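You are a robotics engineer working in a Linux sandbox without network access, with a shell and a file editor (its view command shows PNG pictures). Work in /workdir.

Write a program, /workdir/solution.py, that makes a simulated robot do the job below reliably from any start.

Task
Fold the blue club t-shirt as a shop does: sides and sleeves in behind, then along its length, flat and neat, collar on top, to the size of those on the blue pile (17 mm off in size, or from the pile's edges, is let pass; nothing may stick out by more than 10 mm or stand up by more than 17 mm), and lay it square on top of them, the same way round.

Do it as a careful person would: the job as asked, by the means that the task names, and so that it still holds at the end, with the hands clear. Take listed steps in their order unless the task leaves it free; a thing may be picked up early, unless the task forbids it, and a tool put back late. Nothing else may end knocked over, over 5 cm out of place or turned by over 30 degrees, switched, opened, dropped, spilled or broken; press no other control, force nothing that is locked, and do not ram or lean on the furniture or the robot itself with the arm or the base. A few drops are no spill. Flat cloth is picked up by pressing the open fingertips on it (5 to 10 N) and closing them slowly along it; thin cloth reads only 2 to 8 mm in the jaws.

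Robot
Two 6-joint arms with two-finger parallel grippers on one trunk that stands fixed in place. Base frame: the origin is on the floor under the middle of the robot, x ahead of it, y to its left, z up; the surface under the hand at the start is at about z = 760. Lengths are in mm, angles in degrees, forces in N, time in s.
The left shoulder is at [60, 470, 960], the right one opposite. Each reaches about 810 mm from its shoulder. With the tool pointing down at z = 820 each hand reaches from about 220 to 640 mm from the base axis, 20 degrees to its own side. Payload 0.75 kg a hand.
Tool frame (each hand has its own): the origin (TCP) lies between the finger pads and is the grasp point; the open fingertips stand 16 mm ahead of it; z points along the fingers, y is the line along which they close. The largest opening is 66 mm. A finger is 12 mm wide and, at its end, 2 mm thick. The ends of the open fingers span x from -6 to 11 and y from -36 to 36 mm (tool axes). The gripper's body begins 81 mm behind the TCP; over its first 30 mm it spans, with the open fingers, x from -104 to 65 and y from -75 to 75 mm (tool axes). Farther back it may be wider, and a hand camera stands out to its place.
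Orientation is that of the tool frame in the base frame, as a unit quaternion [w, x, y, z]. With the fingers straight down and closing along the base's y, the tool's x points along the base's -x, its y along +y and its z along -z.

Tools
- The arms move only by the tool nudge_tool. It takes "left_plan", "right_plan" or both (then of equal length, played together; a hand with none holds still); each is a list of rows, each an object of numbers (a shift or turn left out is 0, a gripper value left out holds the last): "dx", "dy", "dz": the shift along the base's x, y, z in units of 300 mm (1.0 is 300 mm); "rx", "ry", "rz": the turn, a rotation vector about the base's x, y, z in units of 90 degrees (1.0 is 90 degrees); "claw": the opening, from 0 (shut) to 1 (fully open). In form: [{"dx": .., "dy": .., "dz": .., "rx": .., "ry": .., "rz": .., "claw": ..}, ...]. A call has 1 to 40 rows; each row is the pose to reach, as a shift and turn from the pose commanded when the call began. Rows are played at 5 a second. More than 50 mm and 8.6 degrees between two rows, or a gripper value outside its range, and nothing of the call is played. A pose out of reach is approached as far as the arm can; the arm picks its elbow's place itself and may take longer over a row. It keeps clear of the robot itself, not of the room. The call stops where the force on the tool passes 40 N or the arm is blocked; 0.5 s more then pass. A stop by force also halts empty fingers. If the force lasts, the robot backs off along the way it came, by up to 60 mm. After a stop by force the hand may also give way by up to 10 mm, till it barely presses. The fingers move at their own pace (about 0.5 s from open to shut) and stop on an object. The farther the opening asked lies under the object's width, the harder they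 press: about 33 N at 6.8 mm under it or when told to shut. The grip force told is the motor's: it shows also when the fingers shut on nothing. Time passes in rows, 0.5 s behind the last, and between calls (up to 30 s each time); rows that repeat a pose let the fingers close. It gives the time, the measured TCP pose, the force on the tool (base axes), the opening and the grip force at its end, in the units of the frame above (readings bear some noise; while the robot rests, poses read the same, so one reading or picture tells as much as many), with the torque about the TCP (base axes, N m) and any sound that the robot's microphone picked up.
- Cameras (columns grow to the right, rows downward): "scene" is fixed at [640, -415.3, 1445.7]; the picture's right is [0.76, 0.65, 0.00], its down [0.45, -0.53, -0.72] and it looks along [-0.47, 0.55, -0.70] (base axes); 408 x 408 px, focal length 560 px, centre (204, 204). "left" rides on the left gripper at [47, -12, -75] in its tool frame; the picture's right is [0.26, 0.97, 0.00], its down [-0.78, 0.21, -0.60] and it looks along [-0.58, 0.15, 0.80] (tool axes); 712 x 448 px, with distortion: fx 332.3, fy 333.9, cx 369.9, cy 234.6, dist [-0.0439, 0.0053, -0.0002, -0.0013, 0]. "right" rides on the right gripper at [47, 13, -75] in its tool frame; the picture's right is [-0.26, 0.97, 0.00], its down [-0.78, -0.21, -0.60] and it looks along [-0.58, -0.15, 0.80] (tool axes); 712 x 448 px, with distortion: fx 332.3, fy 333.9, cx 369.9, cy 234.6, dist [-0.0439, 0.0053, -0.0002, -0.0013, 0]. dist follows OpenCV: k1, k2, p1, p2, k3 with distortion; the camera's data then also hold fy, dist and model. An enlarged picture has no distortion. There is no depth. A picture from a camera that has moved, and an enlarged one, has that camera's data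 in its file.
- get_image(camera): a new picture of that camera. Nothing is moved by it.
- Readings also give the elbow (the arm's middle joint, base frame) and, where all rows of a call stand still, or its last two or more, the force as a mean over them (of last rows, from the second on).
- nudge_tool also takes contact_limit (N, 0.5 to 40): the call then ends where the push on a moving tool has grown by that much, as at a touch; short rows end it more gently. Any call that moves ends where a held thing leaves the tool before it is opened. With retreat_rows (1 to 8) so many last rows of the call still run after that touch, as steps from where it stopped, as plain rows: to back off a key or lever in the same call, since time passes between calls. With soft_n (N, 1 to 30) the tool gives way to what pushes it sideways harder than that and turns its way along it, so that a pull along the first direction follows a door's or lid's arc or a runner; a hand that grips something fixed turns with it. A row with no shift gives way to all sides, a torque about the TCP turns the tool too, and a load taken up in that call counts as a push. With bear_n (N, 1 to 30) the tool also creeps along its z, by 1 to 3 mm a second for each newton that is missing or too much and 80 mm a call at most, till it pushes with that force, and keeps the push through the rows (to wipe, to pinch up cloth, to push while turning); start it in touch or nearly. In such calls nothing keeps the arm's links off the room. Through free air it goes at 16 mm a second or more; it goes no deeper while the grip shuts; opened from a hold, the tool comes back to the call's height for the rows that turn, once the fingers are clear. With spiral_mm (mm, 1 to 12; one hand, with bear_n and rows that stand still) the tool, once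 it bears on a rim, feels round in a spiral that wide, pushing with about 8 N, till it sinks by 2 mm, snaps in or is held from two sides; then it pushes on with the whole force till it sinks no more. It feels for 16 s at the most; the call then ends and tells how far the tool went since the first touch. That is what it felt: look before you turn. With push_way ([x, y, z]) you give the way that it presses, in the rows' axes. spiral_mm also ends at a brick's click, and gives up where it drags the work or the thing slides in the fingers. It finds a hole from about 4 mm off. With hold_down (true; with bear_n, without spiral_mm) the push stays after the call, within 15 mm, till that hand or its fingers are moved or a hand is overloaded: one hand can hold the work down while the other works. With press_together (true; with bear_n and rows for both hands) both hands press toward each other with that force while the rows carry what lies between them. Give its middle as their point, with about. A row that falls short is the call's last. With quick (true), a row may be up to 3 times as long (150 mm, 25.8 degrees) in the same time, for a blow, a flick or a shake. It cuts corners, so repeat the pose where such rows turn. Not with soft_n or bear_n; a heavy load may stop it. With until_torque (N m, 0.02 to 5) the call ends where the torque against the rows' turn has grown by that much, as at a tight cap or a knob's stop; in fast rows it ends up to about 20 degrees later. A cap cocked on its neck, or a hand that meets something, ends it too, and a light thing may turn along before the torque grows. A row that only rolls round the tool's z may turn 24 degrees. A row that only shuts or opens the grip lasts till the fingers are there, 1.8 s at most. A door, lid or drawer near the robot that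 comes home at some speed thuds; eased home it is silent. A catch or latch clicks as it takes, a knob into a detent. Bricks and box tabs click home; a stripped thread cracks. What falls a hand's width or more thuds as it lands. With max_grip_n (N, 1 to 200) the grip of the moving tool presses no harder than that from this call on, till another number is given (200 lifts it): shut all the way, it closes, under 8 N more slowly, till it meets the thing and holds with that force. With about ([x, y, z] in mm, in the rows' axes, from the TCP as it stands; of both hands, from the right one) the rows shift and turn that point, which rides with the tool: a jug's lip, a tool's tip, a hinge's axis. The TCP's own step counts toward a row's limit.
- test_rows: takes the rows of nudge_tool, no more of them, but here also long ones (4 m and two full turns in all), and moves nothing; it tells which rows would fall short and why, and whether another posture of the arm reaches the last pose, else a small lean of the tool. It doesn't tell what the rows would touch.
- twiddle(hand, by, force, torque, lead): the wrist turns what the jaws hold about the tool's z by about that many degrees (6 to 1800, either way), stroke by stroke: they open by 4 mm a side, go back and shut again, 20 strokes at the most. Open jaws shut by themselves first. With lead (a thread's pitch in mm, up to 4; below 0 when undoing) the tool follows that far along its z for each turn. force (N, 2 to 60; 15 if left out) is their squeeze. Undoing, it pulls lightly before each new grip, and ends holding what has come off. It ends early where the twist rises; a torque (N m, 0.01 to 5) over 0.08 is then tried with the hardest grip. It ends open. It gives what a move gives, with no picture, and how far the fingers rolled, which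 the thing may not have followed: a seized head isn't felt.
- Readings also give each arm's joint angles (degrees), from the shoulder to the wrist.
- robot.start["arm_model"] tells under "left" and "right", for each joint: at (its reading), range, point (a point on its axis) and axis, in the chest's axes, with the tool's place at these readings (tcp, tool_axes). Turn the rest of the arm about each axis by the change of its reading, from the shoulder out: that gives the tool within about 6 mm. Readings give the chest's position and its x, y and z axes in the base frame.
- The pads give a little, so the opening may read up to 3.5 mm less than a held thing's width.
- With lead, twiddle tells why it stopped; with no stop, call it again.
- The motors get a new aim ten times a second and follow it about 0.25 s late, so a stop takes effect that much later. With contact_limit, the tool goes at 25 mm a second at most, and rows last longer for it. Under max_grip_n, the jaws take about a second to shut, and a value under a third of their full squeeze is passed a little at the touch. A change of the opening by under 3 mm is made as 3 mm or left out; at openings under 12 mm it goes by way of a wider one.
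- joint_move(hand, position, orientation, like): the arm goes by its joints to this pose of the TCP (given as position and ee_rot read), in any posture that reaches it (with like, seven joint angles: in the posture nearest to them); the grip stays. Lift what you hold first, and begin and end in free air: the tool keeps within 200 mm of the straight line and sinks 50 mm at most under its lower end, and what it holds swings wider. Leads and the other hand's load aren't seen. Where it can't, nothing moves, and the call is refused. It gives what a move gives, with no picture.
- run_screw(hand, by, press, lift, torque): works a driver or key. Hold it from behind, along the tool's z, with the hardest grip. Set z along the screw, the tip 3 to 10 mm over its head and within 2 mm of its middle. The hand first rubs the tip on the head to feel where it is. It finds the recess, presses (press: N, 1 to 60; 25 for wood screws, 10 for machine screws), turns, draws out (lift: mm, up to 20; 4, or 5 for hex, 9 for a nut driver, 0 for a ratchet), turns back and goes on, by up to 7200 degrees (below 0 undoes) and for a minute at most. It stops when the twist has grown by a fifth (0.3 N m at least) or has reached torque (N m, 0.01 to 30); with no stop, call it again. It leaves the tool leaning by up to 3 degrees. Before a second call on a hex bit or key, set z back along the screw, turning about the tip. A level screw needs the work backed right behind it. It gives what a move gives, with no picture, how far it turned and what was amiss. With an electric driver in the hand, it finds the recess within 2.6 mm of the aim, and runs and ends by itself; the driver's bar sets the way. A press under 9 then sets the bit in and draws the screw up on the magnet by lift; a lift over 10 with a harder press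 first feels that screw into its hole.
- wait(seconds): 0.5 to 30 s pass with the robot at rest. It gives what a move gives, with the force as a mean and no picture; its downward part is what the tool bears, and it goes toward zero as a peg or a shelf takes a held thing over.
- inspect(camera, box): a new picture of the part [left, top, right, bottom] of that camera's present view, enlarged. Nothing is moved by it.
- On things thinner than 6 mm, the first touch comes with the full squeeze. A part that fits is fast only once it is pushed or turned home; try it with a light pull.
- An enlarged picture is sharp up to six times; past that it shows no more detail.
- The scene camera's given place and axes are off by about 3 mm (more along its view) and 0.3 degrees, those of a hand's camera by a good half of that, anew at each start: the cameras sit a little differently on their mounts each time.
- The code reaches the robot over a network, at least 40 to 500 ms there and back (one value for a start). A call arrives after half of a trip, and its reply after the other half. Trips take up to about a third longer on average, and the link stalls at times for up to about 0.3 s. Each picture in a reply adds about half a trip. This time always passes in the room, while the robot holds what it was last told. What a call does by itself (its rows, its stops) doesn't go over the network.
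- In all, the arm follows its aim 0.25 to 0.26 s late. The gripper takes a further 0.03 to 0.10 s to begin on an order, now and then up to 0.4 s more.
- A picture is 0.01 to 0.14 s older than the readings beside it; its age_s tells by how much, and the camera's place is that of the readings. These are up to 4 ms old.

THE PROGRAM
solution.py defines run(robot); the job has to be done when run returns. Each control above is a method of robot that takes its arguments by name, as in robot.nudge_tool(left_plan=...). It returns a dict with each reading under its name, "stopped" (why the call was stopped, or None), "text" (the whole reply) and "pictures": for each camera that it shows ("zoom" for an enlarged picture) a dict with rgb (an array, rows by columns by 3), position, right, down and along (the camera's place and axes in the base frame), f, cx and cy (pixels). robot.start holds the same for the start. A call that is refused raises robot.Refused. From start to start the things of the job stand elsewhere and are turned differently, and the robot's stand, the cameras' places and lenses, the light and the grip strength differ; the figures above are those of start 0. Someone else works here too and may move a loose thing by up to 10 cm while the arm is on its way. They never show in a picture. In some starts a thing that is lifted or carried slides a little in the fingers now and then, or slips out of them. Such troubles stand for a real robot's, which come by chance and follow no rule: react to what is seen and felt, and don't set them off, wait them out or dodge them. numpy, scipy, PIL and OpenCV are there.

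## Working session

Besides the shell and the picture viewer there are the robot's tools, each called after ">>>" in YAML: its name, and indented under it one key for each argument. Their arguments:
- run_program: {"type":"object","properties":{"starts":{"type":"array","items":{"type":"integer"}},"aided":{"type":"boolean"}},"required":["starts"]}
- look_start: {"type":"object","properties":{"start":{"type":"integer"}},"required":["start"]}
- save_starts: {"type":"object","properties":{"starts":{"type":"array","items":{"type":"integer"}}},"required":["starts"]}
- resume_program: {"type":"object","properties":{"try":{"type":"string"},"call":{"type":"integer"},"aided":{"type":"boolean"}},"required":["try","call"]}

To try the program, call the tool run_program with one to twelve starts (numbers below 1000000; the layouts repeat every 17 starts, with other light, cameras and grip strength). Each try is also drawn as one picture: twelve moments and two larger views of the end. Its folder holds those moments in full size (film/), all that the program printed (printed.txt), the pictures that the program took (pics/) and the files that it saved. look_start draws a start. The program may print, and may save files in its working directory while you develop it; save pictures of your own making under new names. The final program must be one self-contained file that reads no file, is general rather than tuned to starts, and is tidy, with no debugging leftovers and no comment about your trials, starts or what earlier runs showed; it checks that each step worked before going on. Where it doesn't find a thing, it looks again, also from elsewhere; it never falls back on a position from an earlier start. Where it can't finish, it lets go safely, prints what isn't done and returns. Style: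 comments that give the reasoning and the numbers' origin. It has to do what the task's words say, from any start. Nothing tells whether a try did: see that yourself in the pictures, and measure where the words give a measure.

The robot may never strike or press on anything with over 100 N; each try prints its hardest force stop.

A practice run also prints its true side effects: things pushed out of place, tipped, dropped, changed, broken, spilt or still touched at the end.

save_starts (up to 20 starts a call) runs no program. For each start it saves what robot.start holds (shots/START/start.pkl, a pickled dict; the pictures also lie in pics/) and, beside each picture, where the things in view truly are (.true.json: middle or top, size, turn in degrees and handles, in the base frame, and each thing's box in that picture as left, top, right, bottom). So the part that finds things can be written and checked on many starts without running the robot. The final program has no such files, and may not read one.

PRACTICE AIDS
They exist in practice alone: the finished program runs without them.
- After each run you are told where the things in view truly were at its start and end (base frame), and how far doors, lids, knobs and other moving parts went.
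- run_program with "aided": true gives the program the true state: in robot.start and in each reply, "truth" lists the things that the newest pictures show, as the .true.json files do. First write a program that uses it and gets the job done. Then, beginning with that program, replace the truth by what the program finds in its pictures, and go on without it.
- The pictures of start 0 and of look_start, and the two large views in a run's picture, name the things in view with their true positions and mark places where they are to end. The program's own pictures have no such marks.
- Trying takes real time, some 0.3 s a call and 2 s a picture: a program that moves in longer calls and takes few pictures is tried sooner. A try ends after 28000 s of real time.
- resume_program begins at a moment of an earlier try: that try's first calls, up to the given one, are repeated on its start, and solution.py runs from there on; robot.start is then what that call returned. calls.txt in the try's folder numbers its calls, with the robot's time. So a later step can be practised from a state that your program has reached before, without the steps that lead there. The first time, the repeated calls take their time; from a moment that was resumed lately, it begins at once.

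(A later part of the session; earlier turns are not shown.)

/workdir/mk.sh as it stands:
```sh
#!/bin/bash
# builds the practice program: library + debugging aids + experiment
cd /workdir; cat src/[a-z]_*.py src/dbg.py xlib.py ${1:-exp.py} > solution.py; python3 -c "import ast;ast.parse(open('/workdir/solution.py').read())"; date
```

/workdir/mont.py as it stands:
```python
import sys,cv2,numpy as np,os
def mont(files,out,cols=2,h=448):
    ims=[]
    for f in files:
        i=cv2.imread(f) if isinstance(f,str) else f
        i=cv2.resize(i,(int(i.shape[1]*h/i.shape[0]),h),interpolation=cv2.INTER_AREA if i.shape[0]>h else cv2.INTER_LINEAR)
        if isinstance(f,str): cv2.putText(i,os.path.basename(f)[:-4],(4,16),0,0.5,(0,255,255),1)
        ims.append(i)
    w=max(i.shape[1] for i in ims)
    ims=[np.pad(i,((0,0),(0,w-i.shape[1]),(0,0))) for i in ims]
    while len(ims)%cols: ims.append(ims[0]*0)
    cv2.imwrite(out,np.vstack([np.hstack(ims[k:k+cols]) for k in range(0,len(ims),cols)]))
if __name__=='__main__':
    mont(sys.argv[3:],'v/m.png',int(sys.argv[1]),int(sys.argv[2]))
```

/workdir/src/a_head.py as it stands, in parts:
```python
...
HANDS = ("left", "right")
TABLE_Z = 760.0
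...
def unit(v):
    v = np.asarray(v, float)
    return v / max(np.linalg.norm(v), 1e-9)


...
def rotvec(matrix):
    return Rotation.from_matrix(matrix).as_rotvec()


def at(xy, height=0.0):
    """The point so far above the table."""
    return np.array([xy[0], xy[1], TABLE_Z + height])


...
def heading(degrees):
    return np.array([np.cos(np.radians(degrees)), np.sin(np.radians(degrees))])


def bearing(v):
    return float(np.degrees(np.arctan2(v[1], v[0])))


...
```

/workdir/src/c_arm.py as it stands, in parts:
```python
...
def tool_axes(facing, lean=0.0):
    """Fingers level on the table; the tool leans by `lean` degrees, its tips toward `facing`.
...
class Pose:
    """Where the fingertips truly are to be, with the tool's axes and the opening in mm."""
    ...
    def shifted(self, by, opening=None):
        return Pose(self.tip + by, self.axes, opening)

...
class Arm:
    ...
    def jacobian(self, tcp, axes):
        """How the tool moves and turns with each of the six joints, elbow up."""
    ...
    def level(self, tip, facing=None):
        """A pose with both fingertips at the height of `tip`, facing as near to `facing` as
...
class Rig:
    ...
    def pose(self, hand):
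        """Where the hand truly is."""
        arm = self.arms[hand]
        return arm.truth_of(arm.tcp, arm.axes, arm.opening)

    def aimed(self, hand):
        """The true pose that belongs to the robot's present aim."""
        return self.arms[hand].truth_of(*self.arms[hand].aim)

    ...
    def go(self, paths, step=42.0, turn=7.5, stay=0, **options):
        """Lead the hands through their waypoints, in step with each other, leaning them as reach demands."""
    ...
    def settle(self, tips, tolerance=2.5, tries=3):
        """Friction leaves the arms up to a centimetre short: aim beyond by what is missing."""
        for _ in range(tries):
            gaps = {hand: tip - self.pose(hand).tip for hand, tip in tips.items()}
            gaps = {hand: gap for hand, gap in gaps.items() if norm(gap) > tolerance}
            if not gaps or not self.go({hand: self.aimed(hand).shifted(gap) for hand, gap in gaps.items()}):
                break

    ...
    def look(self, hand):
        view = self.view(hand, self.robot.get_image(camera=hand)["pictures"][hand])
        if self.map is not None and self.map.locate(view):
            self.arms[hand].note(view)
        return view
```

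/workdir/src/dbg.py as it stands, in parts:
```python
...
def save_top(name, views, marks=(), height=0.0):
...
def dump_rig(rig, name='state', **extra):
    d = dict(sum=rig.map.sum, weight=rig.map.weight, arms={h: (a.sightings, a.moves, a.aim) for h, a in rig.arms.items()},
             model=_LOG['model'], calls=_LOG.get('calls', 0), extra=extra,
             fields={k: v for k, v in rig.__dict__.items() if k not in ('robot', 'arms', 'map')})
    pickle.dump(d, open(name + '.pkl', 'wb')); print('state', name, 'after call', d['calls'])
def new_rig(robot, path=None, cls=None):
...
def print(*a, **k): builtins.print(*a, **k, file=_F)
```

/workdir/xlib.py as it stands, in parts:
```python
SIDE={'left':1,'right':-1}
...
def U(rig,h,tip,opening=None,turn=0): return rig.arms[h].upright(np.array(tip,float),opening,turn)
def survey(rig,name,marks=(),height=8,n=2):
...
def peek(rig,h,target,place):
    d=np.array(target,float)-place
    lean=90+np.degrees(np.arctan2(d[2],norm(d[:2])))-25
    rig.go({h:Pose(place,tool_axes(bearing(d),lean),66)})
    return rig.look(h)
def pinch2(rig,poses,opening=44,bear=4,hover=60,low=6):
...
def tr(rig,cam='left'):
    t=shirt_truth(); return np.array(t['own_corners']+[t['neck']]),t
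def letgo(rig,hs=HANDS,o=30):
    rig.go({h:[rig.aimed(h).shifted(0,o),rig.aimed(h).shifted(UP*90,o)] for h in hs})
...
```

```bash
cd /workdir; grep -v '^   #' runs/013_start12/log.txt | cut -c1-420; python3 mont.py 2 480 runs/013_start12/fold1.png runs/013_start12/fold2.png runs/013_start12/film/09* runs/013_start12/film/11*
```

```text
(array([[ 630.,   82.,  858.],
       [ 656.,   51., 1164.],
       [ 660., -265., 1245.],
       [ 673., -225.,  761.],
       [ 606., -312.,  992.]]), {'name': 'blue club t-shirt', 'centre': [653.0, -145.0, 1003.0], 'corners': [[608.0, -334.0, 1043.0], [630.0, -327.0, 1040.0], [662.0, 69.0, 1108.0], [626.0, 80.0, 880.0]], 'top_z': 1256.0, 'own_corners': [[630.0, 82.0, 858.0], [656.0, 51.0, 1164.0], [660.0, -265.0, 1245.0], [673.0, -225.0, 761.0]], 'lies_open': 0.12, 'neck': [606.0, -312.0, 992.0]})
[[ 575.   69.  765.]
 [ 281.   55.  812.]
 [ 292. -261.  888.]
 [ 668. -235.  761.]
 [ 435. -354.  762.]]
state held after call 136
xc 418.0
fold1 {'name': 'blue club t-shirt', 'centre': [457.0, -155.0, 765.0], 'corners': [[333.0, 68.0, 770.0], [346.0, -340.0, 772.0], [673.0, -237.0, 767.0], [576.0, 71.0, 775.0]], 'top_z': 791.0, 'own_corners': [[575.0, 69.0, 765.0], [390.0, 58.0, 779.0], [477.0, -276.0, 770.0], [668.0, -235.0, 761.0]], 'lies_open': 0.75, 'neck': [435.0, -354.0, 762.0]}
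state fold1 after call 145
low {'left': array([ 1.2, -1.2,  8.7]), 'right': array([ 3.9,  2.8, 14.7])}
pressed {'left': array([ 3.2, -2.5,  4.5]), 'right': array([3.8, 2.8, 4.1])}
shut {'left': (array([ 3.7, -4.5,  4.2]), 2.4), 'right': (array([6.4, 7.3, 3.7]), 4.1)}
arc end {'left': array([-1.1,  0.7,  0.5]), 'right': array([-0.9,  0.7, -1.5])}
fold2 {'name': 'blue club t-shirt', 'centre': [410.0, -150.0, 770.0], 'corners': [[347.0, -338.0, 772.0], [468.0, -355.0, 770.0], [498.0, 75.0, 767.0], [342.0, 71.0, 771.0]], 'top_z': 810.0, 'own_corners': [[432.0, 80.0, 772.0], [402.0, 62.0, 780.0], [461.0, -275.0, 780.0], [373.0, -241.0, 799.0]], 'lies_open': 0.43, 'neck': [435.0, -353.0, 762.0]}
state fold2 after call 167
```

View /workdir/v/m.png

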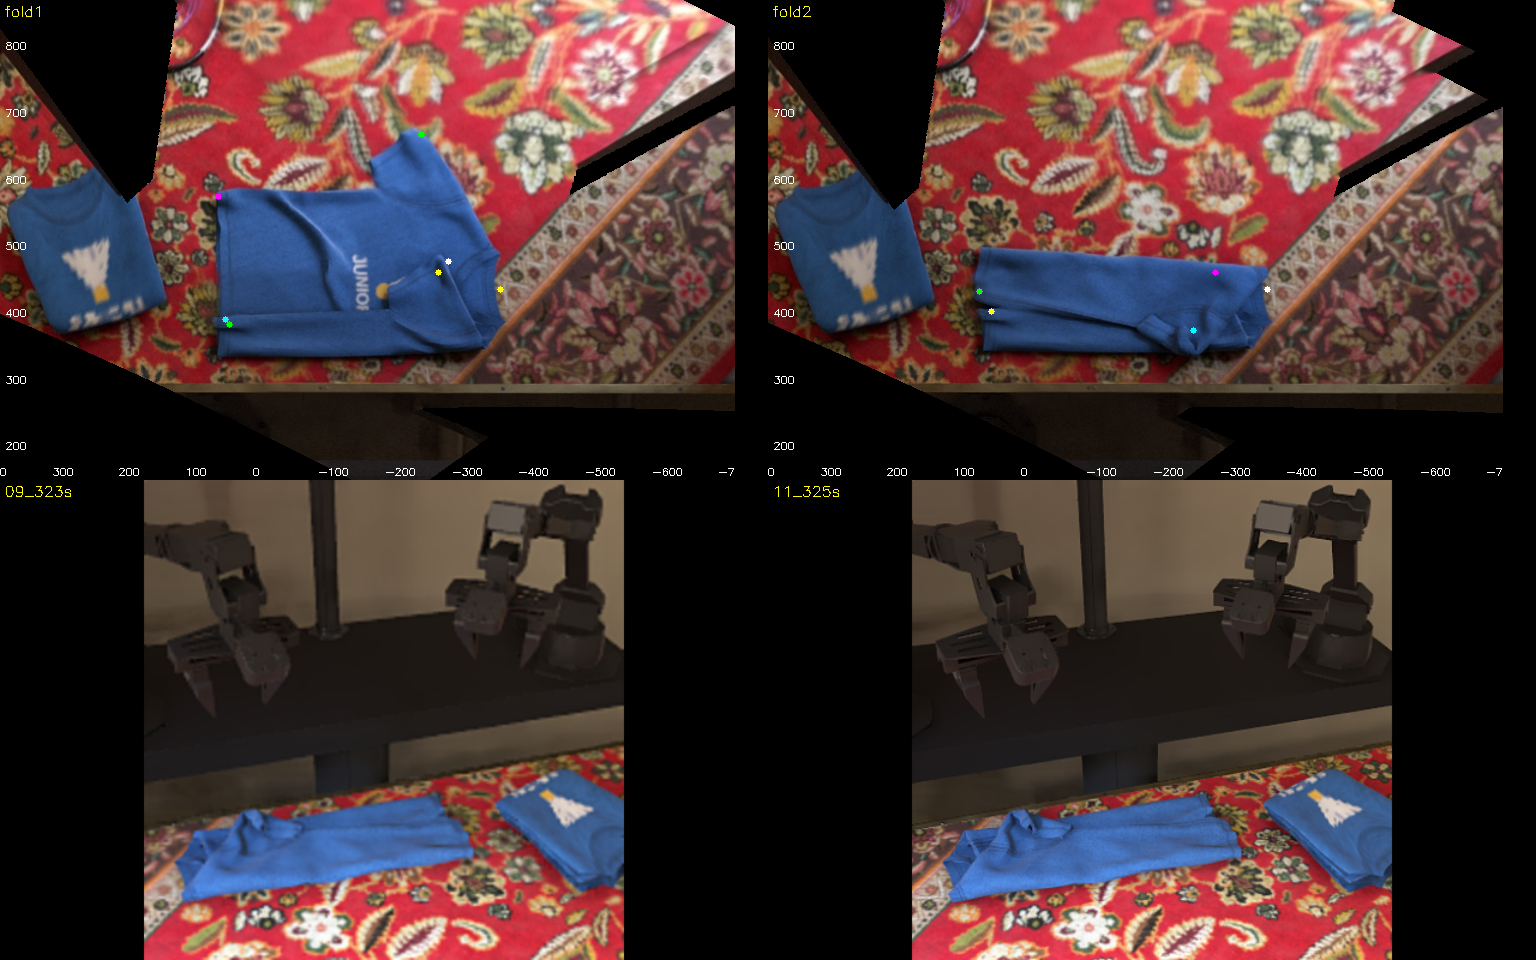

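```bash
cd /workdir; cat >> xlib.py <<'EOF'
def roll_over(rig,ends,apex,h_end,facing=None,step=20):
    """low fold path: up to the apex at a third of the way, level, down in the last quarter"""
    paths={}
    for h,q in ends.items():
        P=rig.pose(h); p=P.tip; q=at(q,h_end[h]); f=bearing(-P.axes[:,0]) if facing is None else facing[h]
        paths[h]=[Pose(np.r_[(p+(q-p)*s)[:2],TABLE_Z+z],tool_axes(f)) for s,z in ((0.12,apex[h]*0.55),(0.35,apex[h]),(0.6,apex[h]),(0.85,(apex[h]+h_end[h])/2),(1,h_end[h]))]
    rig.go(paths,step=step)
    rig.settle({h:at(q,h_end[h]) for h,q in ends.items()},3,2)
    print('roll end',{h:rig.pose(h).tip-at(q,h_end[h]) for h,q in ends.items()})
EOF
cat > exp.py <<'EOF'
def run(robot):
    rig=new_rig(robot,'/workdir/runs/013_start12/fold1.pkl')
    L,R=rig.arms['left'],rig.arms['right']
    a=np.array([575,69])+unit([-1,-1])*8; b=np.array([668,-233])+unit([-1,0.1])*5
    pinch2(rig,{'left':L.level(at(a)),'right':R.level(at(b))},opening=34)
    p={h:rig.pose(h).tip for h in HANDS}
    roll_over(rig,{'left':(490,p['left'][1]),'right':(425,p['right'][1]-5)},{'left':38,'right':75},{'left':24,'right':30})
    for h in HANDS: rig.look(h)
    letgo(rig); survey(rig,'fold2',n=1); dump_rig(rig,'fold2')
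    rig.go({'left':U(rig,'left',[330,330,1050])})
    pinch2(rig,{'right':R.level(at((428,62)),10)},opening=34)
    roll_over(rig,{'right':(436,-280)},{'right':105},{'right':42},facing={'right':15})
    rig.look('right')
    letgo(rig,['right']); survey(rig,'fold3',n=1); dump_rig(rig,'fold3')
    K,t=tr(rig); y=max(c[1] for c in t['corners'])
    rig.go({'right':U(rig,'right',[330,-430,1050])})
    pinch2(rig,{'left':L.level(at((434,y-14)),-90)},opening=40,low=25)
    P=rig.pose('left'); f=bearing(-P.axes[:,0]); p=P.tip
    rig.go({'left':[Pose(p+d,tool_axes(f)) for d in ([0,-10,60],[0,-45,140],[0,-70,210],[0,-40,280])]},step=25)
    rig.robot.get_image(camera='scene'); print(tr(rig))
    c=np.array([488,257.]); u=heading(18)
    rig.go({'left':[Pose(at((500,50),330),tool_axes(f-40)),Pose(at(c+u*115,300),tool_axes(f-72))]},step=25,stay=3)
    peek(rig,'right',at(c+u*115,180),np.array([380,-100,1000.])); print(tr(rig)); dump_rig(rig,'hang')
    rig.go({'left':[Pose(at(c+u*s,z),tool_axes(f-72)) for s,z in ((112,262),(60,240),(-20,185),(-75,125),(-102,80))]},step=20)
    rig.look('right')
    letgo(rig,['left']); print(tr(rig))
    views=[]
    for tip,fa in (([330,300,1060],-10),([420,260,1060],0)):
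        rig.go({'left':Pose(tip,tool_axes(fa,-12),66)}); views.append(rig.look('left'))
    save_top('end',views,height=60); print(tr(rig)); rig.look('right'); dump_rig(rig,'end')
EOF
./mk.sh
```

```text
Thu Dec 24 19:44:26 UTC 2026
```

>>> resume_program:
  try: "013_start12"
  call: 145
  aided: true

```text
start 12: the program ran to its end; ended at 404 s after 65 calls; force stops 0; side effects: none; picture: runs/014_start12/film.png
truly, at the start (base frame, mm): blue club t-shirt middle [456.0, -50.0, 782.0], its own corners (two of the hem, then the upper outer ends) [[507.0, -28.0, 763.0], [451.0, -55.0, 762.0], [425.0, 13.0, 761.0], [495.0, -166.0, 762.0]], the middle of its top edge [409.0, -83.0, 762.0], 22% lying open; folded club t-shirt middle [488.0, 257.0, 791.0], turned -72.0 degrees; folded club t-shirt middle [497.0, 267.0, 770.0], turned -74.0 degrees
truly, at the end (base frame, mm): blue club t-shirt middle [428.0, -224.0, 774.0], its own corners (two of the hem, then the upper outer ends) [[388.0, -187.0, 793.0], [400.0, -292.0, 802.0], [476.0, -273.0, 773.0], [425.0, -254.0, 779.0]], the middle of its top edge [434.0, -354.0, 762.0], 29% lying open; folded club t-shirt middle [488.0, 257.0, 791.0], turned -72.0 degrees; folded club t-shirt middle [497.0, 267.0, 770.0], turned -74.0 degrees
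```

```bash
cd /workdir; grep -v '^   #' runs/014_start12/log.txt | cut -c1-420; grep -i 'reach\|stop' runs/014_start12/log.txt | cut -c1-300; python3 mont.py 2 480 runs/014_start12/fold2.png runs/014_start12/fold3.png runs/014_start12/end.png runs/014_start12/film/11*; ls runs/014_start12/pics/*.png runs/014_start12/film
```

```text
low {'left': array([ 3.2, -0.9, 17.5]), 'right': array([ 2.1,  2. , 12.5])}
pressed {'left': array([ 5.5, -2.2,  9.4]), 'right': array([2.4, 2.3, 5.3])}
shut {'left': (array([12.1, -7.3,  5.6]), 1.9), 'right': (array([3.6, 6.9, 5.2]), 2.4)}
roll end {'left': array([-1.1, -1.6,  0.7]), 'right': array([ 0. , -0.2,  2.3])}
fold2 {'name': 'blue club t-shirt', 'centre': [432.0, -154.0, 768.0], 'corners': [[337.0, 70.0, 770.0], [346.0, -340.0, 772.0], [514.0, -342.0, 765.0], [526.0, 74.0, 769.0]], 'top_z': 806.0, 'own_corners': [[481.0, 68.0, 774.0], [395.0, 60.0, 780.0], [476.0, -274.0, 773.0], [429.0, -239.0, 787.0]], 'lies_open': 0.53, 'neck': [435.0, -354.0, 762.0]}
state fold2 after call 167
low {'right': array([-1.5,  0.9,  5.8])}
pressed {'right': array([0.9, 4.5, 5.3])}
shut {'right': (array([4.3, 4. , 5.6]), 2.4)}
roll end {'right': array([-3.3, -1.4, -2. ])}
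fold3 {'name': 'blue club t-shirt', 'centre': [428.0, -224.0, 775.0], 'corners': [[341.0, -131.0, 778.0], [345.0, -339.0, 769.0], [513.0, -342.0, 765.0], [523.0, -137.0, 780.0]], 'top_z': 818.0, 'own_corners': [[388.0, -188.0, 795.0], [399.0, -293.0, 802.0], [476.0, -273.0, 773.0], [425.0, -254.0, 779.0]], 'lies_open': 0.29, 'neck': [434.0, -354.0, 762.0]}
state fold3 after call 186
low {'left': array([-0.8,  0.6, 20.3])}
pressed {'left': array([ 4.2, -4.2, 22.1])}
shut {'left': (array([ 5.5, -4.7, 19.2]), 0.0)}
(array([[ 388., -187.,  793.],
       [ 400., -292.,  802.],
       [ 476., -273.,  773.],
       [ 425., -254.,  779.],
       [ 434., -354.,  762.]]), {'name': 'blue club t-shirt', 'centre': [428.0, -224.0, 774.0], 'corners': [[342.0, -129.0, 778.0], [345.0, -339.0, 769.0], [513.0, -342.0, 765.0], [523.0, -136.0, 780.0]], 'top_z': 817.0, 'own_corners': [[388.0, -187.0, 793.0], [400.0, -292.0, 802.0], [476.0, -273.0, 773.0], [425.0, -254.0, 779.0]], 'lies_open': 0.29, 'neck': [434.0, -354.0, 762.0]})
(array([[ 388., -187.,  793.],
       [ 400., -292.,  802.],
       [ 476., -273.,  773.],
       [ 425., -254.,  779.],
       [ 434., -354.,  762.]]), {'name': 'blue club t-shirt', 'centre': [428.0, -224.0, 774.0], 'corners': [[342.0, -129.0, 778.0], [345.0, -339.0, 769.0], [513.0, -342.0, 765.0], [523.0, -136.0, 780.0]], 'top_z': 817.0, 'own_corners': [[388.0, -187.0, 793.0], [400.0, -292.0, 802.0], [476.0, -273.0, 773.0], [425.0, -254.0, 779.0]], 'lies_open': 0.29, 'neck': [434.0, -354.0, 762.0]})
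state hang after call 202
(array([[ 388., -187.,  793.],
       [ 400., -292.,  802.],
       [ 476., -273.,  773.],
       [ 425., -254.,  779.],
       [ 434., -354.,  762.]]), {'name': 'blue club t-shirt', 'centre': [428.0, -224.0, 774.0], 'corners': [[342.0, -129.0, 778.0], [345.0, -339.0, 769.0], [513.0, -342.0, 765.0], [523.0, -136.0, 780.0]], 'top_z': 817.0, 'own_corners': [[388.0, -187.0, 793.0], [400.0, -292.0, 802.0], [476.0, -273.0, 773.0], [425.0, -254.0, 779.0]], 'lies_open': 0.29, 'neck': [434.0, -354.0, 762.0]})
(array([[ 388., -187.,  793.],
       [ 400., -292.,  802.],
       [ 476., -273.,  773.],
       [ 425., -254.,  779.],
       [ 434., -354.,  762.]]), {'name': 'blue club t-shirt', 'centre': [428.0, -224.0, 774.0], 'corners': [[342.0, -129.0, 778.0], [345.0, -339.0, 769.0], [513.0, -342.0, 765.0], [523.0, -136.0, 780.0]], 'top_z': 817.0, 'own_corners': [[388.0, -187.0, 793.0], [400.0, -292.0, 802.0], [476.0, -273.0, 773.0], [425.0, -254.0, 779.0]], 'lies_open': 0.29, 'neck': [434.0, -354.0, 762.0]})
state end after call 210
   #200 t=381.2 real=3 n=25  l:[553.5, 214.0, 1115.9] w=0.0 F=[-6.4, 3.0, -2.5] left hand out of reach, approached as far as the arm can: row 19 (row 19: the arm is stretched; short by 22.0 mm and 3.0 degrees)
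runs/014_start12/pics/185_right.png
runs/014_start12/pics/188_left.png
runs/014_start12/pics/189_right.png
runs/014_start12/pics/195_left.png
runs/014_start12/pics/196_right.png
runs/014_start12/pics/199_left.png
runs/014_start12/pics/200_right.png
runs/014_start12/pics/204_left.png
runs/014_start12/pics/205_right.png
runs/014_start12/pics/208_left.png
runs/014_start12/pics/209_right.png
runs/014_start12/pics/213_right.png
runs/014_start12/pics/219_right.png
runs/014_start12/pics/221_right.png
runs/014_start12/pics/226_right.png
runs/014_start12/pics/229_left.png
runs/014_start12/pics/230_right.png
runs/014_start12/pics/233_left.png
runs/014_start12/pics/240_left.png
runs/014_start12/pics/242_left.png
runs/014_start12/pics/244_scene.png
runs/014_start12/pics/247_right.png
runs/014_start12/pics/249_right.png
runs/014_start12/pics/253_left.png
runs/014_start12/pics/255_left.png
runs/014_start12/pics/256_right.png

runs/014_start12/film:
00_263s.png
01_277s.png
02_292s.png
03_292s.png
04_309s.png
05_328s.png
06_348s.png
07_367s.png
08_376s.png
09_376s.png
10_399s.png
11_404s.png
```

View /workdir/v/m.png

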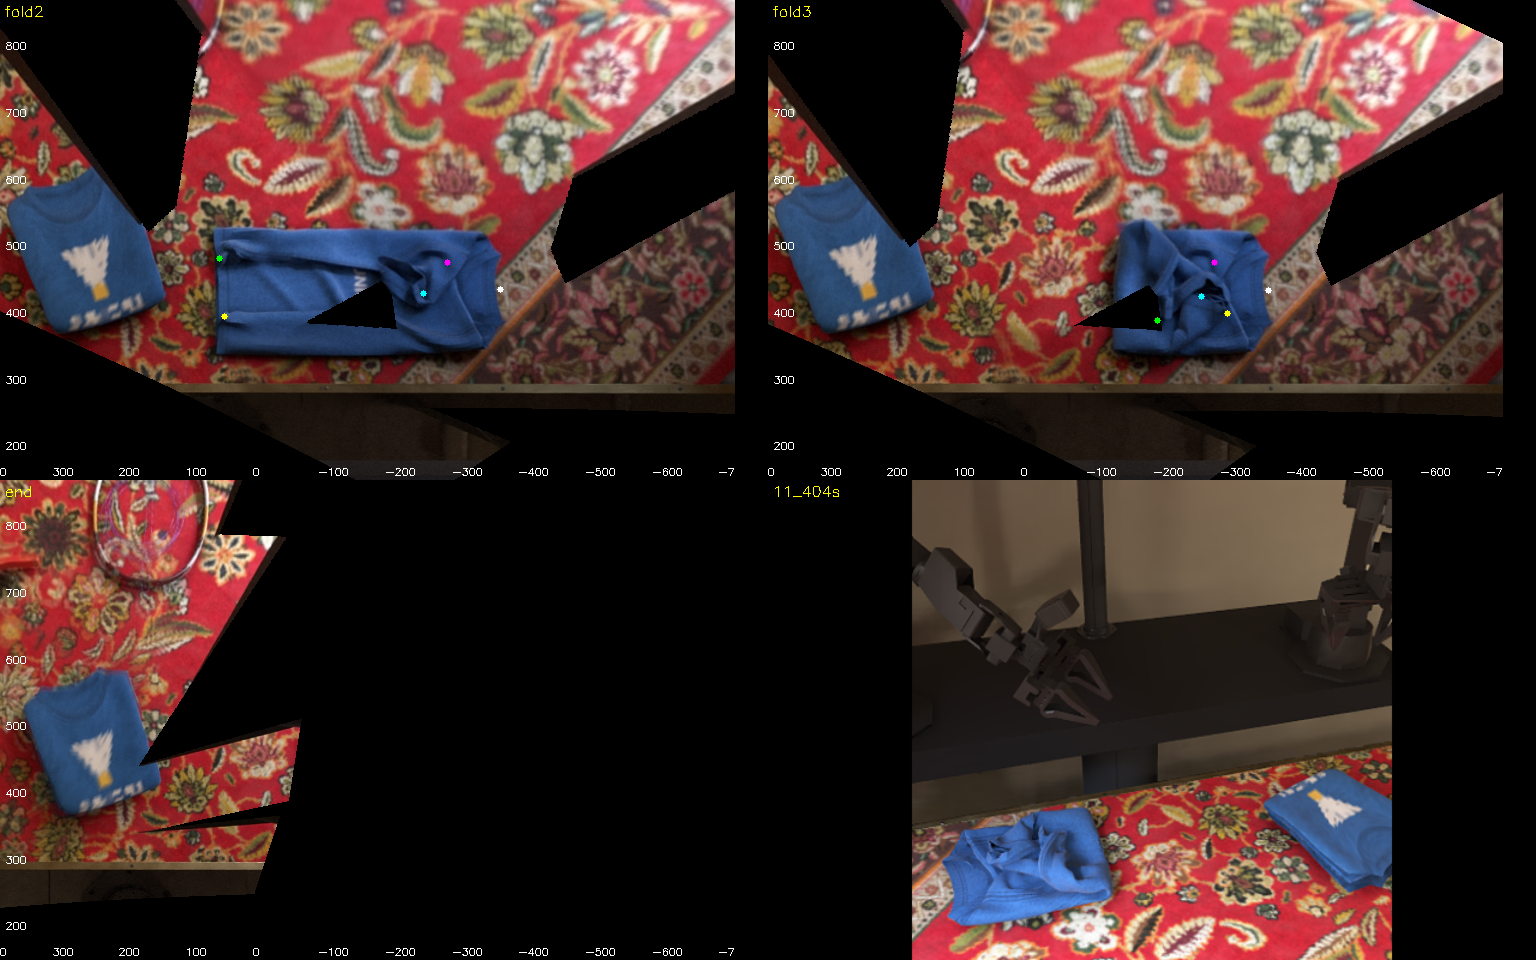

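```bash
cd /workdir; R=runs/014_start12; python3 mont.py 3 330 $R/pics/200_right.png $R/pics/204_left.png $R/pics/205_right.png $R/pics/209_right.png $R/pics/221_right.png $R/pics/226_right.png $R/pics/230_right.png $R/film/05* $R/film/06*; grep '^   #' $R/log.txt | cut -c1-200 | head -36
```

```text
   #146 t=295.1 real=2 n=8  l:[564.3, 65.5, 829.6] w=65.8 F=[-15.9, 12.1, 0.3] r:[659.3, -247.5, 826.6] w=66.0 F=[-18.7, -6.6, 1.2] 
   #149 t=299.1 real=4 n=1  l:[567.7, 63.2, 794.6] w=33.8 F=[3.9, -2.2, 2.2] r:[659.8, -246.9, 785.3] w=34.1 F=[-19.1, -6.5, 2.4] 
   #150 t=300.1 real=4 n=1  l:[563.7, 67.5, 782.8] w=33.8 F=[10.5, -9.4, -0.8] r:[664.8, -243.9, 794.7] w=34.1 F=[-18.8, -8.4, 1.4] 
   #151 t=301.3 real=2 n=1  l:[564.4, 69.7, 786.5] w=33.8 F=[-7.5, 4.9, -2.8] r:[663.4, -239.5, 794.6] w=34.1 F=[-4.4, -1.8, 1.1] 
   #152 t=302.4 real=2 n=1  l:[569.4, 66.0, 790.1] w=33.8 F=[-16.2, 13.0, 0.6] r:[664.3, -239.1, 787.8] w=34.1 F=[3.8, 0.8, 3.0] 
   #153 t=304.1 real=6 n=3 {'bear_n': 4} l:[571.6, 64.8, 781.9] w=33.8 F=[-16.5, 11.7, 3.2] r:[664.6, -238.8, 780.6] w=34.1 F=[-18.8, -8.8, 5.2] 
   #156 t=309.0 real=19 n=1 {'bear_n': 4} l:[577.6, 60.1, 777.9] w=1.9 F=[-4.2, 1.9, 6.2] r:[665.8, -234.2, 780.5] w=2.4 F=[-19.1, -8.0, 6.6] 
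   #159 t=314.9 real=23 n=18  l:[495.9, 64.0, 788.7] w=1.9 F=[3.9, -3.6, 0.2] r:[427.5, -240.1, 796.6] w=2.2 F=[8.9, 5.1, -3.6] 
   #160 t=316.1 real=5 n=1  l:[486.8, 59.5, 790.5] w=1.9 F=[-6.6, 7.2, -1.9] r:[424.2, -239.6, 802.8] w=2.2 F=[-0.4, -2.0, -5.2] 
   #161 t=317.2 real=5 n=1  l:[490.0, 56.5, 798.7] w=1.9 F=[-7.7, 7.0, -2.3] r:[427.9, -236.4, 808.4] w=2.2 F=[-1.9, -2.7, -2.9] 
   #164 t=321.2 real=12 n=4  l:[490.6, 55.2, 878.3] w=30.0 F=[-0.4, -0.1, -4.5] r:[431.6, -234.5, 895.1] w=30.2 F=[-0.7, 0.1, -4.6] 
   #165 t=323.6 real=2 n=7  l:[341.2, 94.0, 1108.0] w=66.0 F=[1.0, -0.9, -2.8] r:[336.7, -305.7, 1087.5] w=66.0 F=[-0.6, 0.2, -5.5] 
   #168 t=328.3 real=2 n=6  l:[340.0, 328.8, 1093.1] w=66.0 F=[6.9, -4.0, 4.4] 
   #169 t=331.4 real=2 n=11  r:[426.2, 48.2, 827.8] w=66.0 F=[-8.5, -15.8, 1.4] 
   #171 t=334.0 real=1 n=1  r:[429.3, 51.5, 792.4] w=34.1 F=[0.0, -2.5, 2.5] 
   #172 t=335.3 real=2 n=1  r:[424.9, 53.7, 790.0] w=34.1 F=[-9.0, -17.3, 3.0] 
   #173 t=336.4 real=1 n=1  r:[426.3, 56.1, 795.9] w=34.1 F=[-9.4, -17.7, 2.0] 
   #174 t=337.7 real=2 n=2  r:[425.8, 56.6, 781.2] w=34.1 F=[-9.2, -16.7, 4.4] 
   #175 t=339.2 real=6 n=3 {'bear_n': 4} r:[428.2, 60.1, 780.6] w=34.3 F=[-10.9, -16.9, 6.7] 
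   #177 t=341.5 real=9 n=1 {'bear_n': 4} r:[431.5, 59.5, 780.9] w=2.4 F=[-9.8, -17.8, 8.7] 
   #179 t=347.7 real=28 n=23  r:[436.8, -283.5, 812.1] w=2.4 F=[7.9, 4.7, -2.9] 
   #180 t=348.8 real=7 n=1  r:[436.5, -286.4, 815.0] w=2.4 F=[4.6, 3.2, -4.4] 
   #181 t=349.9 real=6 n=1  r:[435.1, -287.2, 816.2] w=2.4 F=[1.1, 0.7, -4.6] 
   #183 t=352.8 real=15 n=4  r:[436.4, -287.7, 906.2] w=30.5 F=[-1.0, -0.5, -4.7] 
   #184 t=354.9 real=2 n=6  l:[332.8, 101.7, 1093.8] w=66.0 F=[-7.6, 12.6, -7.0] r:[337.3, -306.1, 1089.4] w=66.0 F=[0.3, -0.8, -4.0] 
   #187 t=359.2 real=2 n=4  r:[333.4, -429.8, 1065.8] w=66.0 F=[6.9, 0.8, 4.5] 
   #188 t=362.1 real=2 n=10  l:[418.0, -127.8, 814.4] w=66.0 F=[-10.4, 12.2, 2.9] 
   #190 t=364.5 real=6 n=1  l:[419.4, -129.6, 778.9] w=39.8 F=[-10.0, 11.7, 6.8] 
   #191 t=365.7 real=7 n=1  l:[423.7, -136.0, 781.8] w=39.8 F=[-11.0, 12.7, 3.8] 
   #192 t=366.9 real=6 n=1  l:[424.3, -135.7, 782.8] w=39.8 F=[-11.2, 11.1, 4.2] 
   #193 t=367.9 real=6 n=1  l:[425.3, -134.5, 785.5] w=39.8 F=[-8.5, 9.1, 1.3] 
   #194 t=369.5 real=8 n=3 {'bear_n': 4} l:[430.3, -139.0, 787.1] w=39.8 F=[-12.9, 15.6, 4.8] 
   #196 t=371.6 real=5 n=1 {'bear_n': 4} l:[431.6, -139.5, 784.2] w=0.0 F=[-11.7, 15.0, 5.9] 
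   #198 t=375.9 real=15 n=14  l:[430.8, -192.6, 1036.9] w=0.0 F=[-0.4, 0.5, -5.4] 
   #200 t=381.2 real=3 n=25  l:[553.5, 214.0, 1115.9] w=0.0 F=[-6.4, 3.0, -2.5] left hand out of reach, approached as far as the arm can: row 19 (row 19: the arm is stretched; short by 22.0 mm and 3.0
   #201 t=384.5 real=2 n=11  r:[375.8, -117.1, 1004.4] w=66.0 F=[-6.0, -4.3, 0.1] 
```

View /workdir/v/m.png

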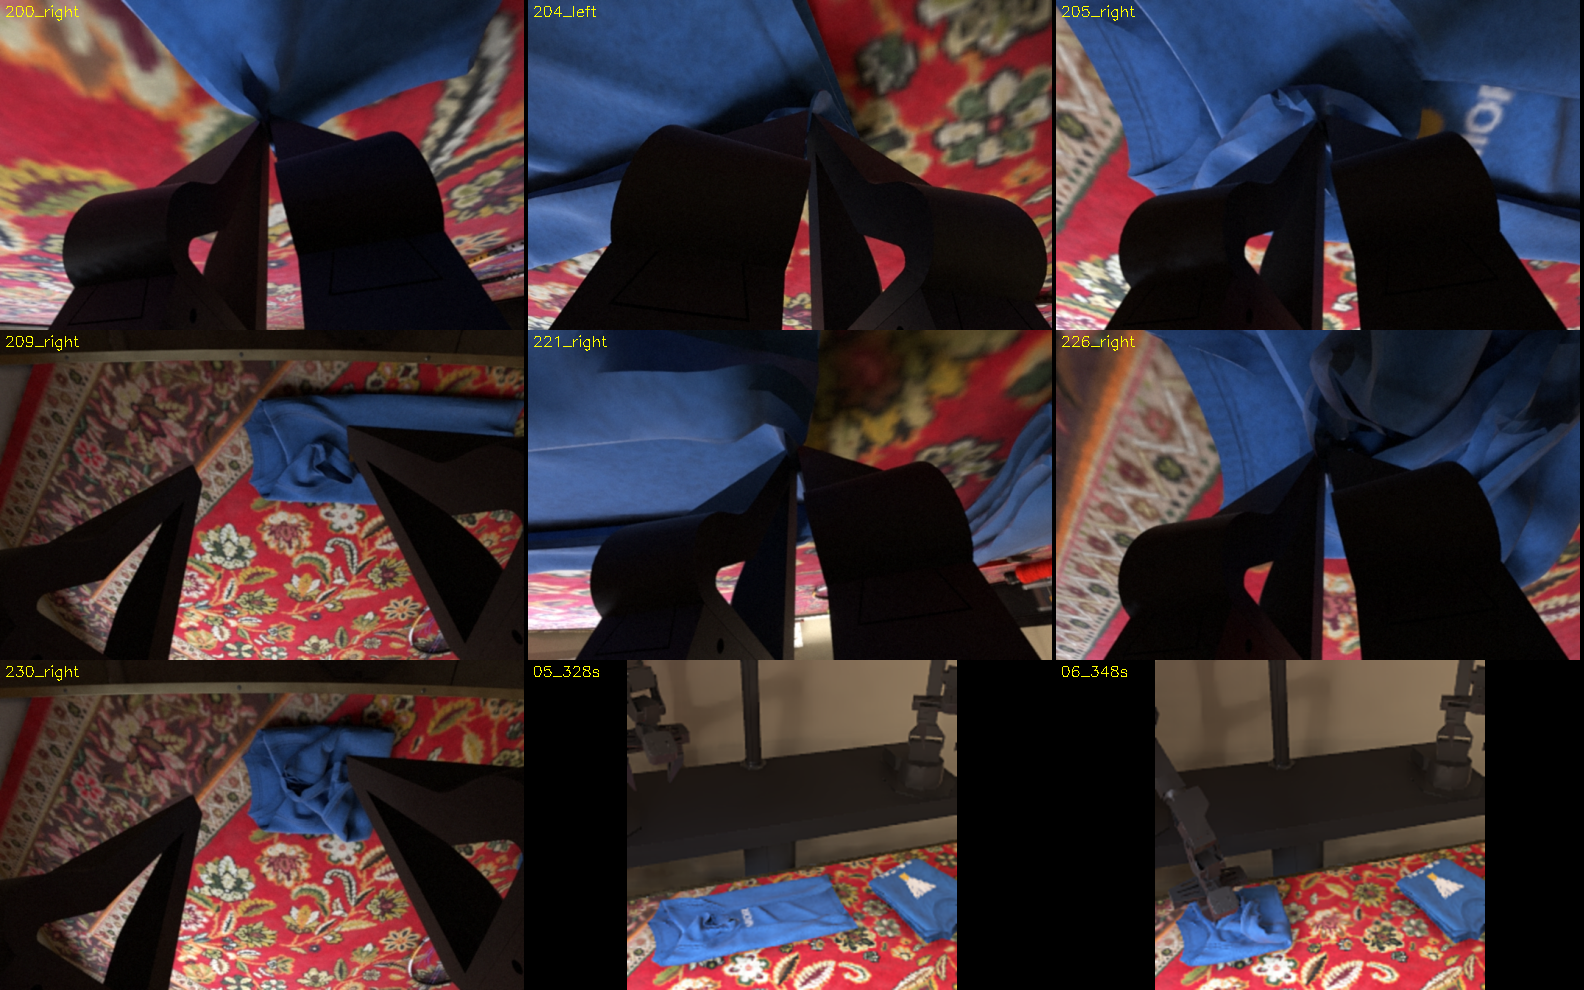

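```bash
cd /workdir; cat > exp.py <<'EOF'
def run(robot):
    rig=new_rig(robot); rng=np.random.default_rng(1); out=[]
    for k in range(14):
        T={h:at((rng.uniform(330,640),SIDE[h]*rng.uniform(130,420)),rng.uniform(130,260)) for h in HANDS}
        moves=[{h:U(rig,h,T[h]) for h in HANDS}]
        for j in range(5):
            if j: 
                d=rng.normal(0,[5,12,3,8][j-1],3); moves=[{h:rig.aimed(h).shifted(d) for h in HANDS}]
            rig.go(moves[0],stay=(k%2)*3)
            for h,a in rig.arms.items():
                J=a.jacobian(a.tcp,a.axes)
                lag=np.linalg.solve(J,np.r_[a.aim[0]-a.tcp,rotvec(a.aim[1]@a.axes.T)])
                out.append((h,k,j,a.tcp,a.axes,a.aim,lag))
    pickle.dump(out,open('lag.pkl','wb'))
EOF
./mk.sh
```

```text
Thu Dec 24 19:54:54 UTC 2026
```

>>> run_program:
  starts: [0,12,5]

```text
start 0: the program ran to its end; ended at 97 s after 70 calls; force stops 0; side effects: none; picture: runs/015_start0/film.png
truly, at the start (base frame, mm): blue club t-shirt middle [469.0, 9.0, 782.0], its own corners (two of the hem, then the upper outer ends) [[516.0, 38.0, 763.0], [466.0, 3.0, 762.0], [429.0, 66.0, 761.0], [527.0, -99.0, 762.0]], the middle of its top edge [428.0, -32.0, 762.0], 22% lying open; folded club t-shirt middle [572.0, 216.0, 791.0], turned -89.0 degrees; folded club t-shirt middle [582.0, 219.0, 770.0], turned -92.0 degrees
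truly, at the end (base frame, mm): blue club t-shirt middle [469.0, 9.0, 782.0], its own corners (two of the hem, then the upper outer ends) [[516.0, 38.0, 763.0], [466.0, 3.0, 762.0], [429.0, 66.0, 761.0], [527.0, -99.0, 762.0]], the middle of its top edge [428.0, -32.0, 762.0], 22% lying open; folded club t-shirt middle [572.0, 216.0, 791.0], turned -89.0 degrees; folded club t-shirt middle [582.0, 219.0, 770.0], turned -92.0 degrees; stringing awl middle [796.0, 467.0, 766.0], turned 70.0 degrees; string hook middle [803.0, 403.0, 765.0], turned 96.0 degrees; towel-grip racket middle [624.0, 677.0, 773.0], turned 62.0 degrees; pliers handle middle [845.0, 644.0, 765.0], turned to -0.0 degrees (shut 0.0, open 32.0); pliers middle [870.0, 650.0, 765.0], turned 131.0 degrees
truly, parts that move: pliers handle turns from 0 (shut) to 32 (open) degrees: -0 at the start, -0 to -0 on the way, -0 at the end

start 12: the program ran to its end; ended at 114 s after 70 calls; force stops 0; side effects: none; picture: runs/015_start12/film.png
truly, at the start (base frame, mm): blue club t-shirt middle [456.0, -50.0, 782.0], its own corners (two of the hem, then the upper outer ends) [[507.0, -28.0, 763.0], [451.0, -55.0, 762.0], [425.0, 13.0, 761.0], [495.0, -166.0, 762.0]], the middle of its top edge [409.0, -83.0, 762.0], 22% lying open; folded club t-shirt middle [488.0, 257.0, 791.0], turned -72.0 degrees; folded club t-shirt middle [497.0, 267.0, 770.0], turned -74.0 degrees
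truly, at the end (base frame, mm): blue club t-shirt middle [456.0, -50.0, 782.0], its own corners (two of the hem, then the upper outer ends) [[507.0, -28.0, 763.0], [451.0, -55.0, 762.0], [425.0, 13.0, 761.0], [495.0, -166.0, 762.0]], the middle of its top edge [409.0, -83.0, 762.0], 22% lying open; folded club t-shirt middle [488.0, 257.0, 791.0], turned -72.0 degrees; folded club t-shirt middle [497.0, 267.0, 770.0], turned -74.0 degrees; stringing awl middle [796.0, 467.0, 766.0], turned 70.0 degrees; string hook middle [803.0, 403.0, 765.0], turned 96.0 degrees; towel-grip racket middle [624.0, 677.0, 773.0], turned 62.0 degrees

start 5: the program ran to its end; ended at 89 s after 70 calls; force stops 0; side effects: none; picture: runs/015_start5/film.png
truly, at the start (base frame, mm): blue club t-shirt middle [409.0, 146.0, 782.0], its own corners (two of the hem, then the upper outer ends) [[457.0, 174.0, 763.0], [406.0, 140.0, 762.0], [371.0, 204.0, 761.0], [464.0, 36.0, 762.0]], the middle of its top edge [367.0, 107.0, 762.0], 22% lying open; folded club t-shirt middle [492.0, 453.0, 791.0], turned -86.0 degrees; folded club t-shirt middle [504.0, 459.0, 770.0], turned -89.0 degrees
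truly, at the end (base frame, mm): blue club t-shirt middle [409.0, 146.0, 782.0], its own corners (two of the hem, then the upper outer ends) [[457.0, 174.0, 763.0], [406.0, 140.0, 762.0], [371.0, 204.0, 761.0], [464.0, 36.0, 762.0]], the middle of its top edge [367.0, 107.0, 762.0], 22% lying open; folded club t-shirt middle [492.0, 453.0, 791.0], turned -86.0 degrees; folded club t-shirt middle [504.0, 459.0, 770.0], turned -89.0 degrees; string hook middle [753.0, 603.0, 765.0], turned 96.0 degrees; stringing awl middle [746.0, 667.0, 766.0], turned 70.0 degrees; purple racket string middle [990.0, 457.0, 761.0]
```

```bash
cd /workdir; python3 - <<'EOF'
import pickle,numpy as np,glob
np.set_printoptions(precision=2,suppress=True,linewidth=160)
for f in sorted(glob.glob('runs/015*/lag.pkl')):
    o=pickle.load(open(f,'rb'))
    for h in ('left','right'):
        L=np.degrees([e[6] for e in o if e[0]==h]); print(f,h); print(np.percentile(L,[2,15,85,98],axis=0))
for e in [e for e in o if e[0]=='left'][:30]: print(e[1],e[2],e[3],np.degrees(e[6]))
EOF
grep -c reach runs/015*/log.txt
```

```text
runs/015_start0/lag.pkl left
[[-0.98 -1.86 -1.11  0.97 -1.38 -1.29]
 [-0.8  -1.05 -0.73  1.02 -1.03 -1.05]
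 [-0.27  0.56  0.96  1.26 -0.39 -0.39]
 [-0.06  0.88  1.35  1.38 -0.12 -0.08]]
runs/015_start0/lag.pkl right
[[-0.16 -2.26 -2.36 -1.01 -0.91 -0.44]
 [-0.   -1.01 -1.14 -0.9  -0.64 -0.06]
 [ 0.63  0.45  0.56 -0.73  0.36  0.65]
 [ 0.78  0.82  1.57 -0.65  1.    1.04]]
runs/015_start12/lag.pkl left
[[-0.99 -1.76 -1.25  0.9  -1.39 -1.29]
 [-0.88 -1.02 -0.81  1.03 -0.95 -1.11]
 [-0.18  0.65  0.86  1.24 -0.25 -0.38]
 [-0.03  0.84  1.3   1.44  0.01 -0.15]]
runs/015_start12/lag.pkl right
[[ 0.06 -2.55 -1.25 -1.47 -1.42 -0.19]
 [ 0.21 -1.26 -0.82 -1.27 -0.93  0.14]
 [ 0.74  0.24  0.83 -1.09 -0.08  1.05]
 [ 0.86  0.74  1.98 -0.98  0.19  1.24]]
runs/015_start5/lag.pkl left
[[-0.67 -1.78 -2.22  0.34 -0.38 -0.89]
 [-0.56 -0.92 -1.53  0.39 -0.04 -0.65]
 [ 0.07  0.53  0.11  0.54  0.68 -0.1 ]
 [ 0.21  0.8   0.65  0.59  1.38  0.17]]
runs/015_start5/lag.pkl right
[[ 0.16 -2.27 -0.28 -1.53 -2.07 -0.19]
 [ 0.31 -1.29  0.15 -1.44 -1.79  0.14]
 [ 0.81  0.45  1.7  -1.24 -1.13  1.06]
 [ 0.99  0.97  3.08 -1.16 -0.72  1.38]]
0 0 [484.  403.5 921. ] [ 0.14  0.62 -1.72  0.54  0.56 -0.11]
0 1 [485.  406.2 920.5] [ 0.09 -0.19 -0.96  0.53  0.6  -0.16]
0 2 [486.4 407.7 925.7] [-0.02  0.08 -1.64  0.53  0.9  -0.27]
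0 3 [486.4 407.7 925.9] [-0.13 -0.19 -0.89  0.53  0.42 -0.37]
0 4 [487.4 407.4 925.8] [ 0.03  0.68 -1.77  0.53  0.55 -0.21]
1 0 [393.3 208.4 996.6] [-0.54  0.1  -1.49  0.58  0.73 -0.76]
1 1 [383.6 196.6 996. ] [-0.56 -0.69 -0.31  0.46  0.43 -0.76]
1 2 [379.1 198.6 999.1] [-0.59 -0.72 -0.18  0.53  0.48 -0.8 ]
1 3 [ 380.6  197.4 1000.9] [-0.39  0.52 -1.36  0.55  0.68 -0.71]
1 4 [ 395.3  200.9 1006.2] [-0.09  0.58 -1.46  0.55  0.71 -0.39]
2 0 [491.7 264.6 910.8] [-0.22  0.21 -1.02  0.43 -0.04 -0.51]
2 1 [493.4 263.  908.7] [-0.7   0.03 -1.04  0.54  0.18 -1.02]
2 2 [495.7 261.8 907.2] [-0.59  0.28 -0.55  0.57 -0.09 -0.92]
2 3 [495.5 261.8 906.6] [-0.2   0.32 -0.92  0.57  0.25 -0.54]
2 4 [490.1 264.4 896. ] [ 0.12 -1.08  0.1   0.5  -0.09 -0.1 ]
3 0 [ 360.4  374.6 1017.4] [-0.   -0.83  0.77  0.51 -0.22 -0.38]
3 1 [ 358.7  375.9 1013.2] [ 0.1  -0.61  0.67  0.54 -0.56 -0.29]
3 2 [ 346.1  380.  1007.3] [-0.24 -0.57  0.55  0.53 -0.37 -0.64]
3 3 [ 345.9  382.  1003. ] [-0.12 -0.33  0.43  0.51 -0.38 -0.64]
3 4 [ 348.   391.8 1000.3] [-0.02 -0.22  0.25  0.36 -0.12 -0.4 ]
4 0 [456.6 305.4 907.2] [-0.53  0.99 -1.97  0.48  0.47 -0.59]
4 1 [458.1 302.7 909.9] [-0.56  0.63 -1.64  0.46  0.62 -0.48]
4 2 [459.9 282.4 896.7] [-0.37  0.68 -1.51  0.39  0.33 -0.51]
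4 3 [461.9 281.3 894.6] [ 0.03  0.53 -1.33  0.39  0.29 -0.11]
4 4 [462.4 282.3 895.1] [ 0.3   0.02 -1.17  0.39  0.65  0.16]
5 0 [387.5 245.2 901.4] [-0.46 -0.78  0.    0.54 -0.04 -0.09]
5 1 [387.9 244.7 898.7] [-0.44 -0.28  0.21  0.48 -0.16 -0.05]
5 2 [387.8 240.7 906.1] [-0.56  0.14 -1.05  0.5   0.2  -0.65]
5 3 [386.5 241.3 906.4] [-0.33 -0.42 -0.93  0.53  0.18 -0.43]
5 4 [390.6 235.5 900.4] [-0.54  0.33 -0.75  0.51 -0.28 -0.63]
runs/015_start0/log.txt:0
runs/015_start12/log.txt:0
runs/015_start5/log.txt:0
```

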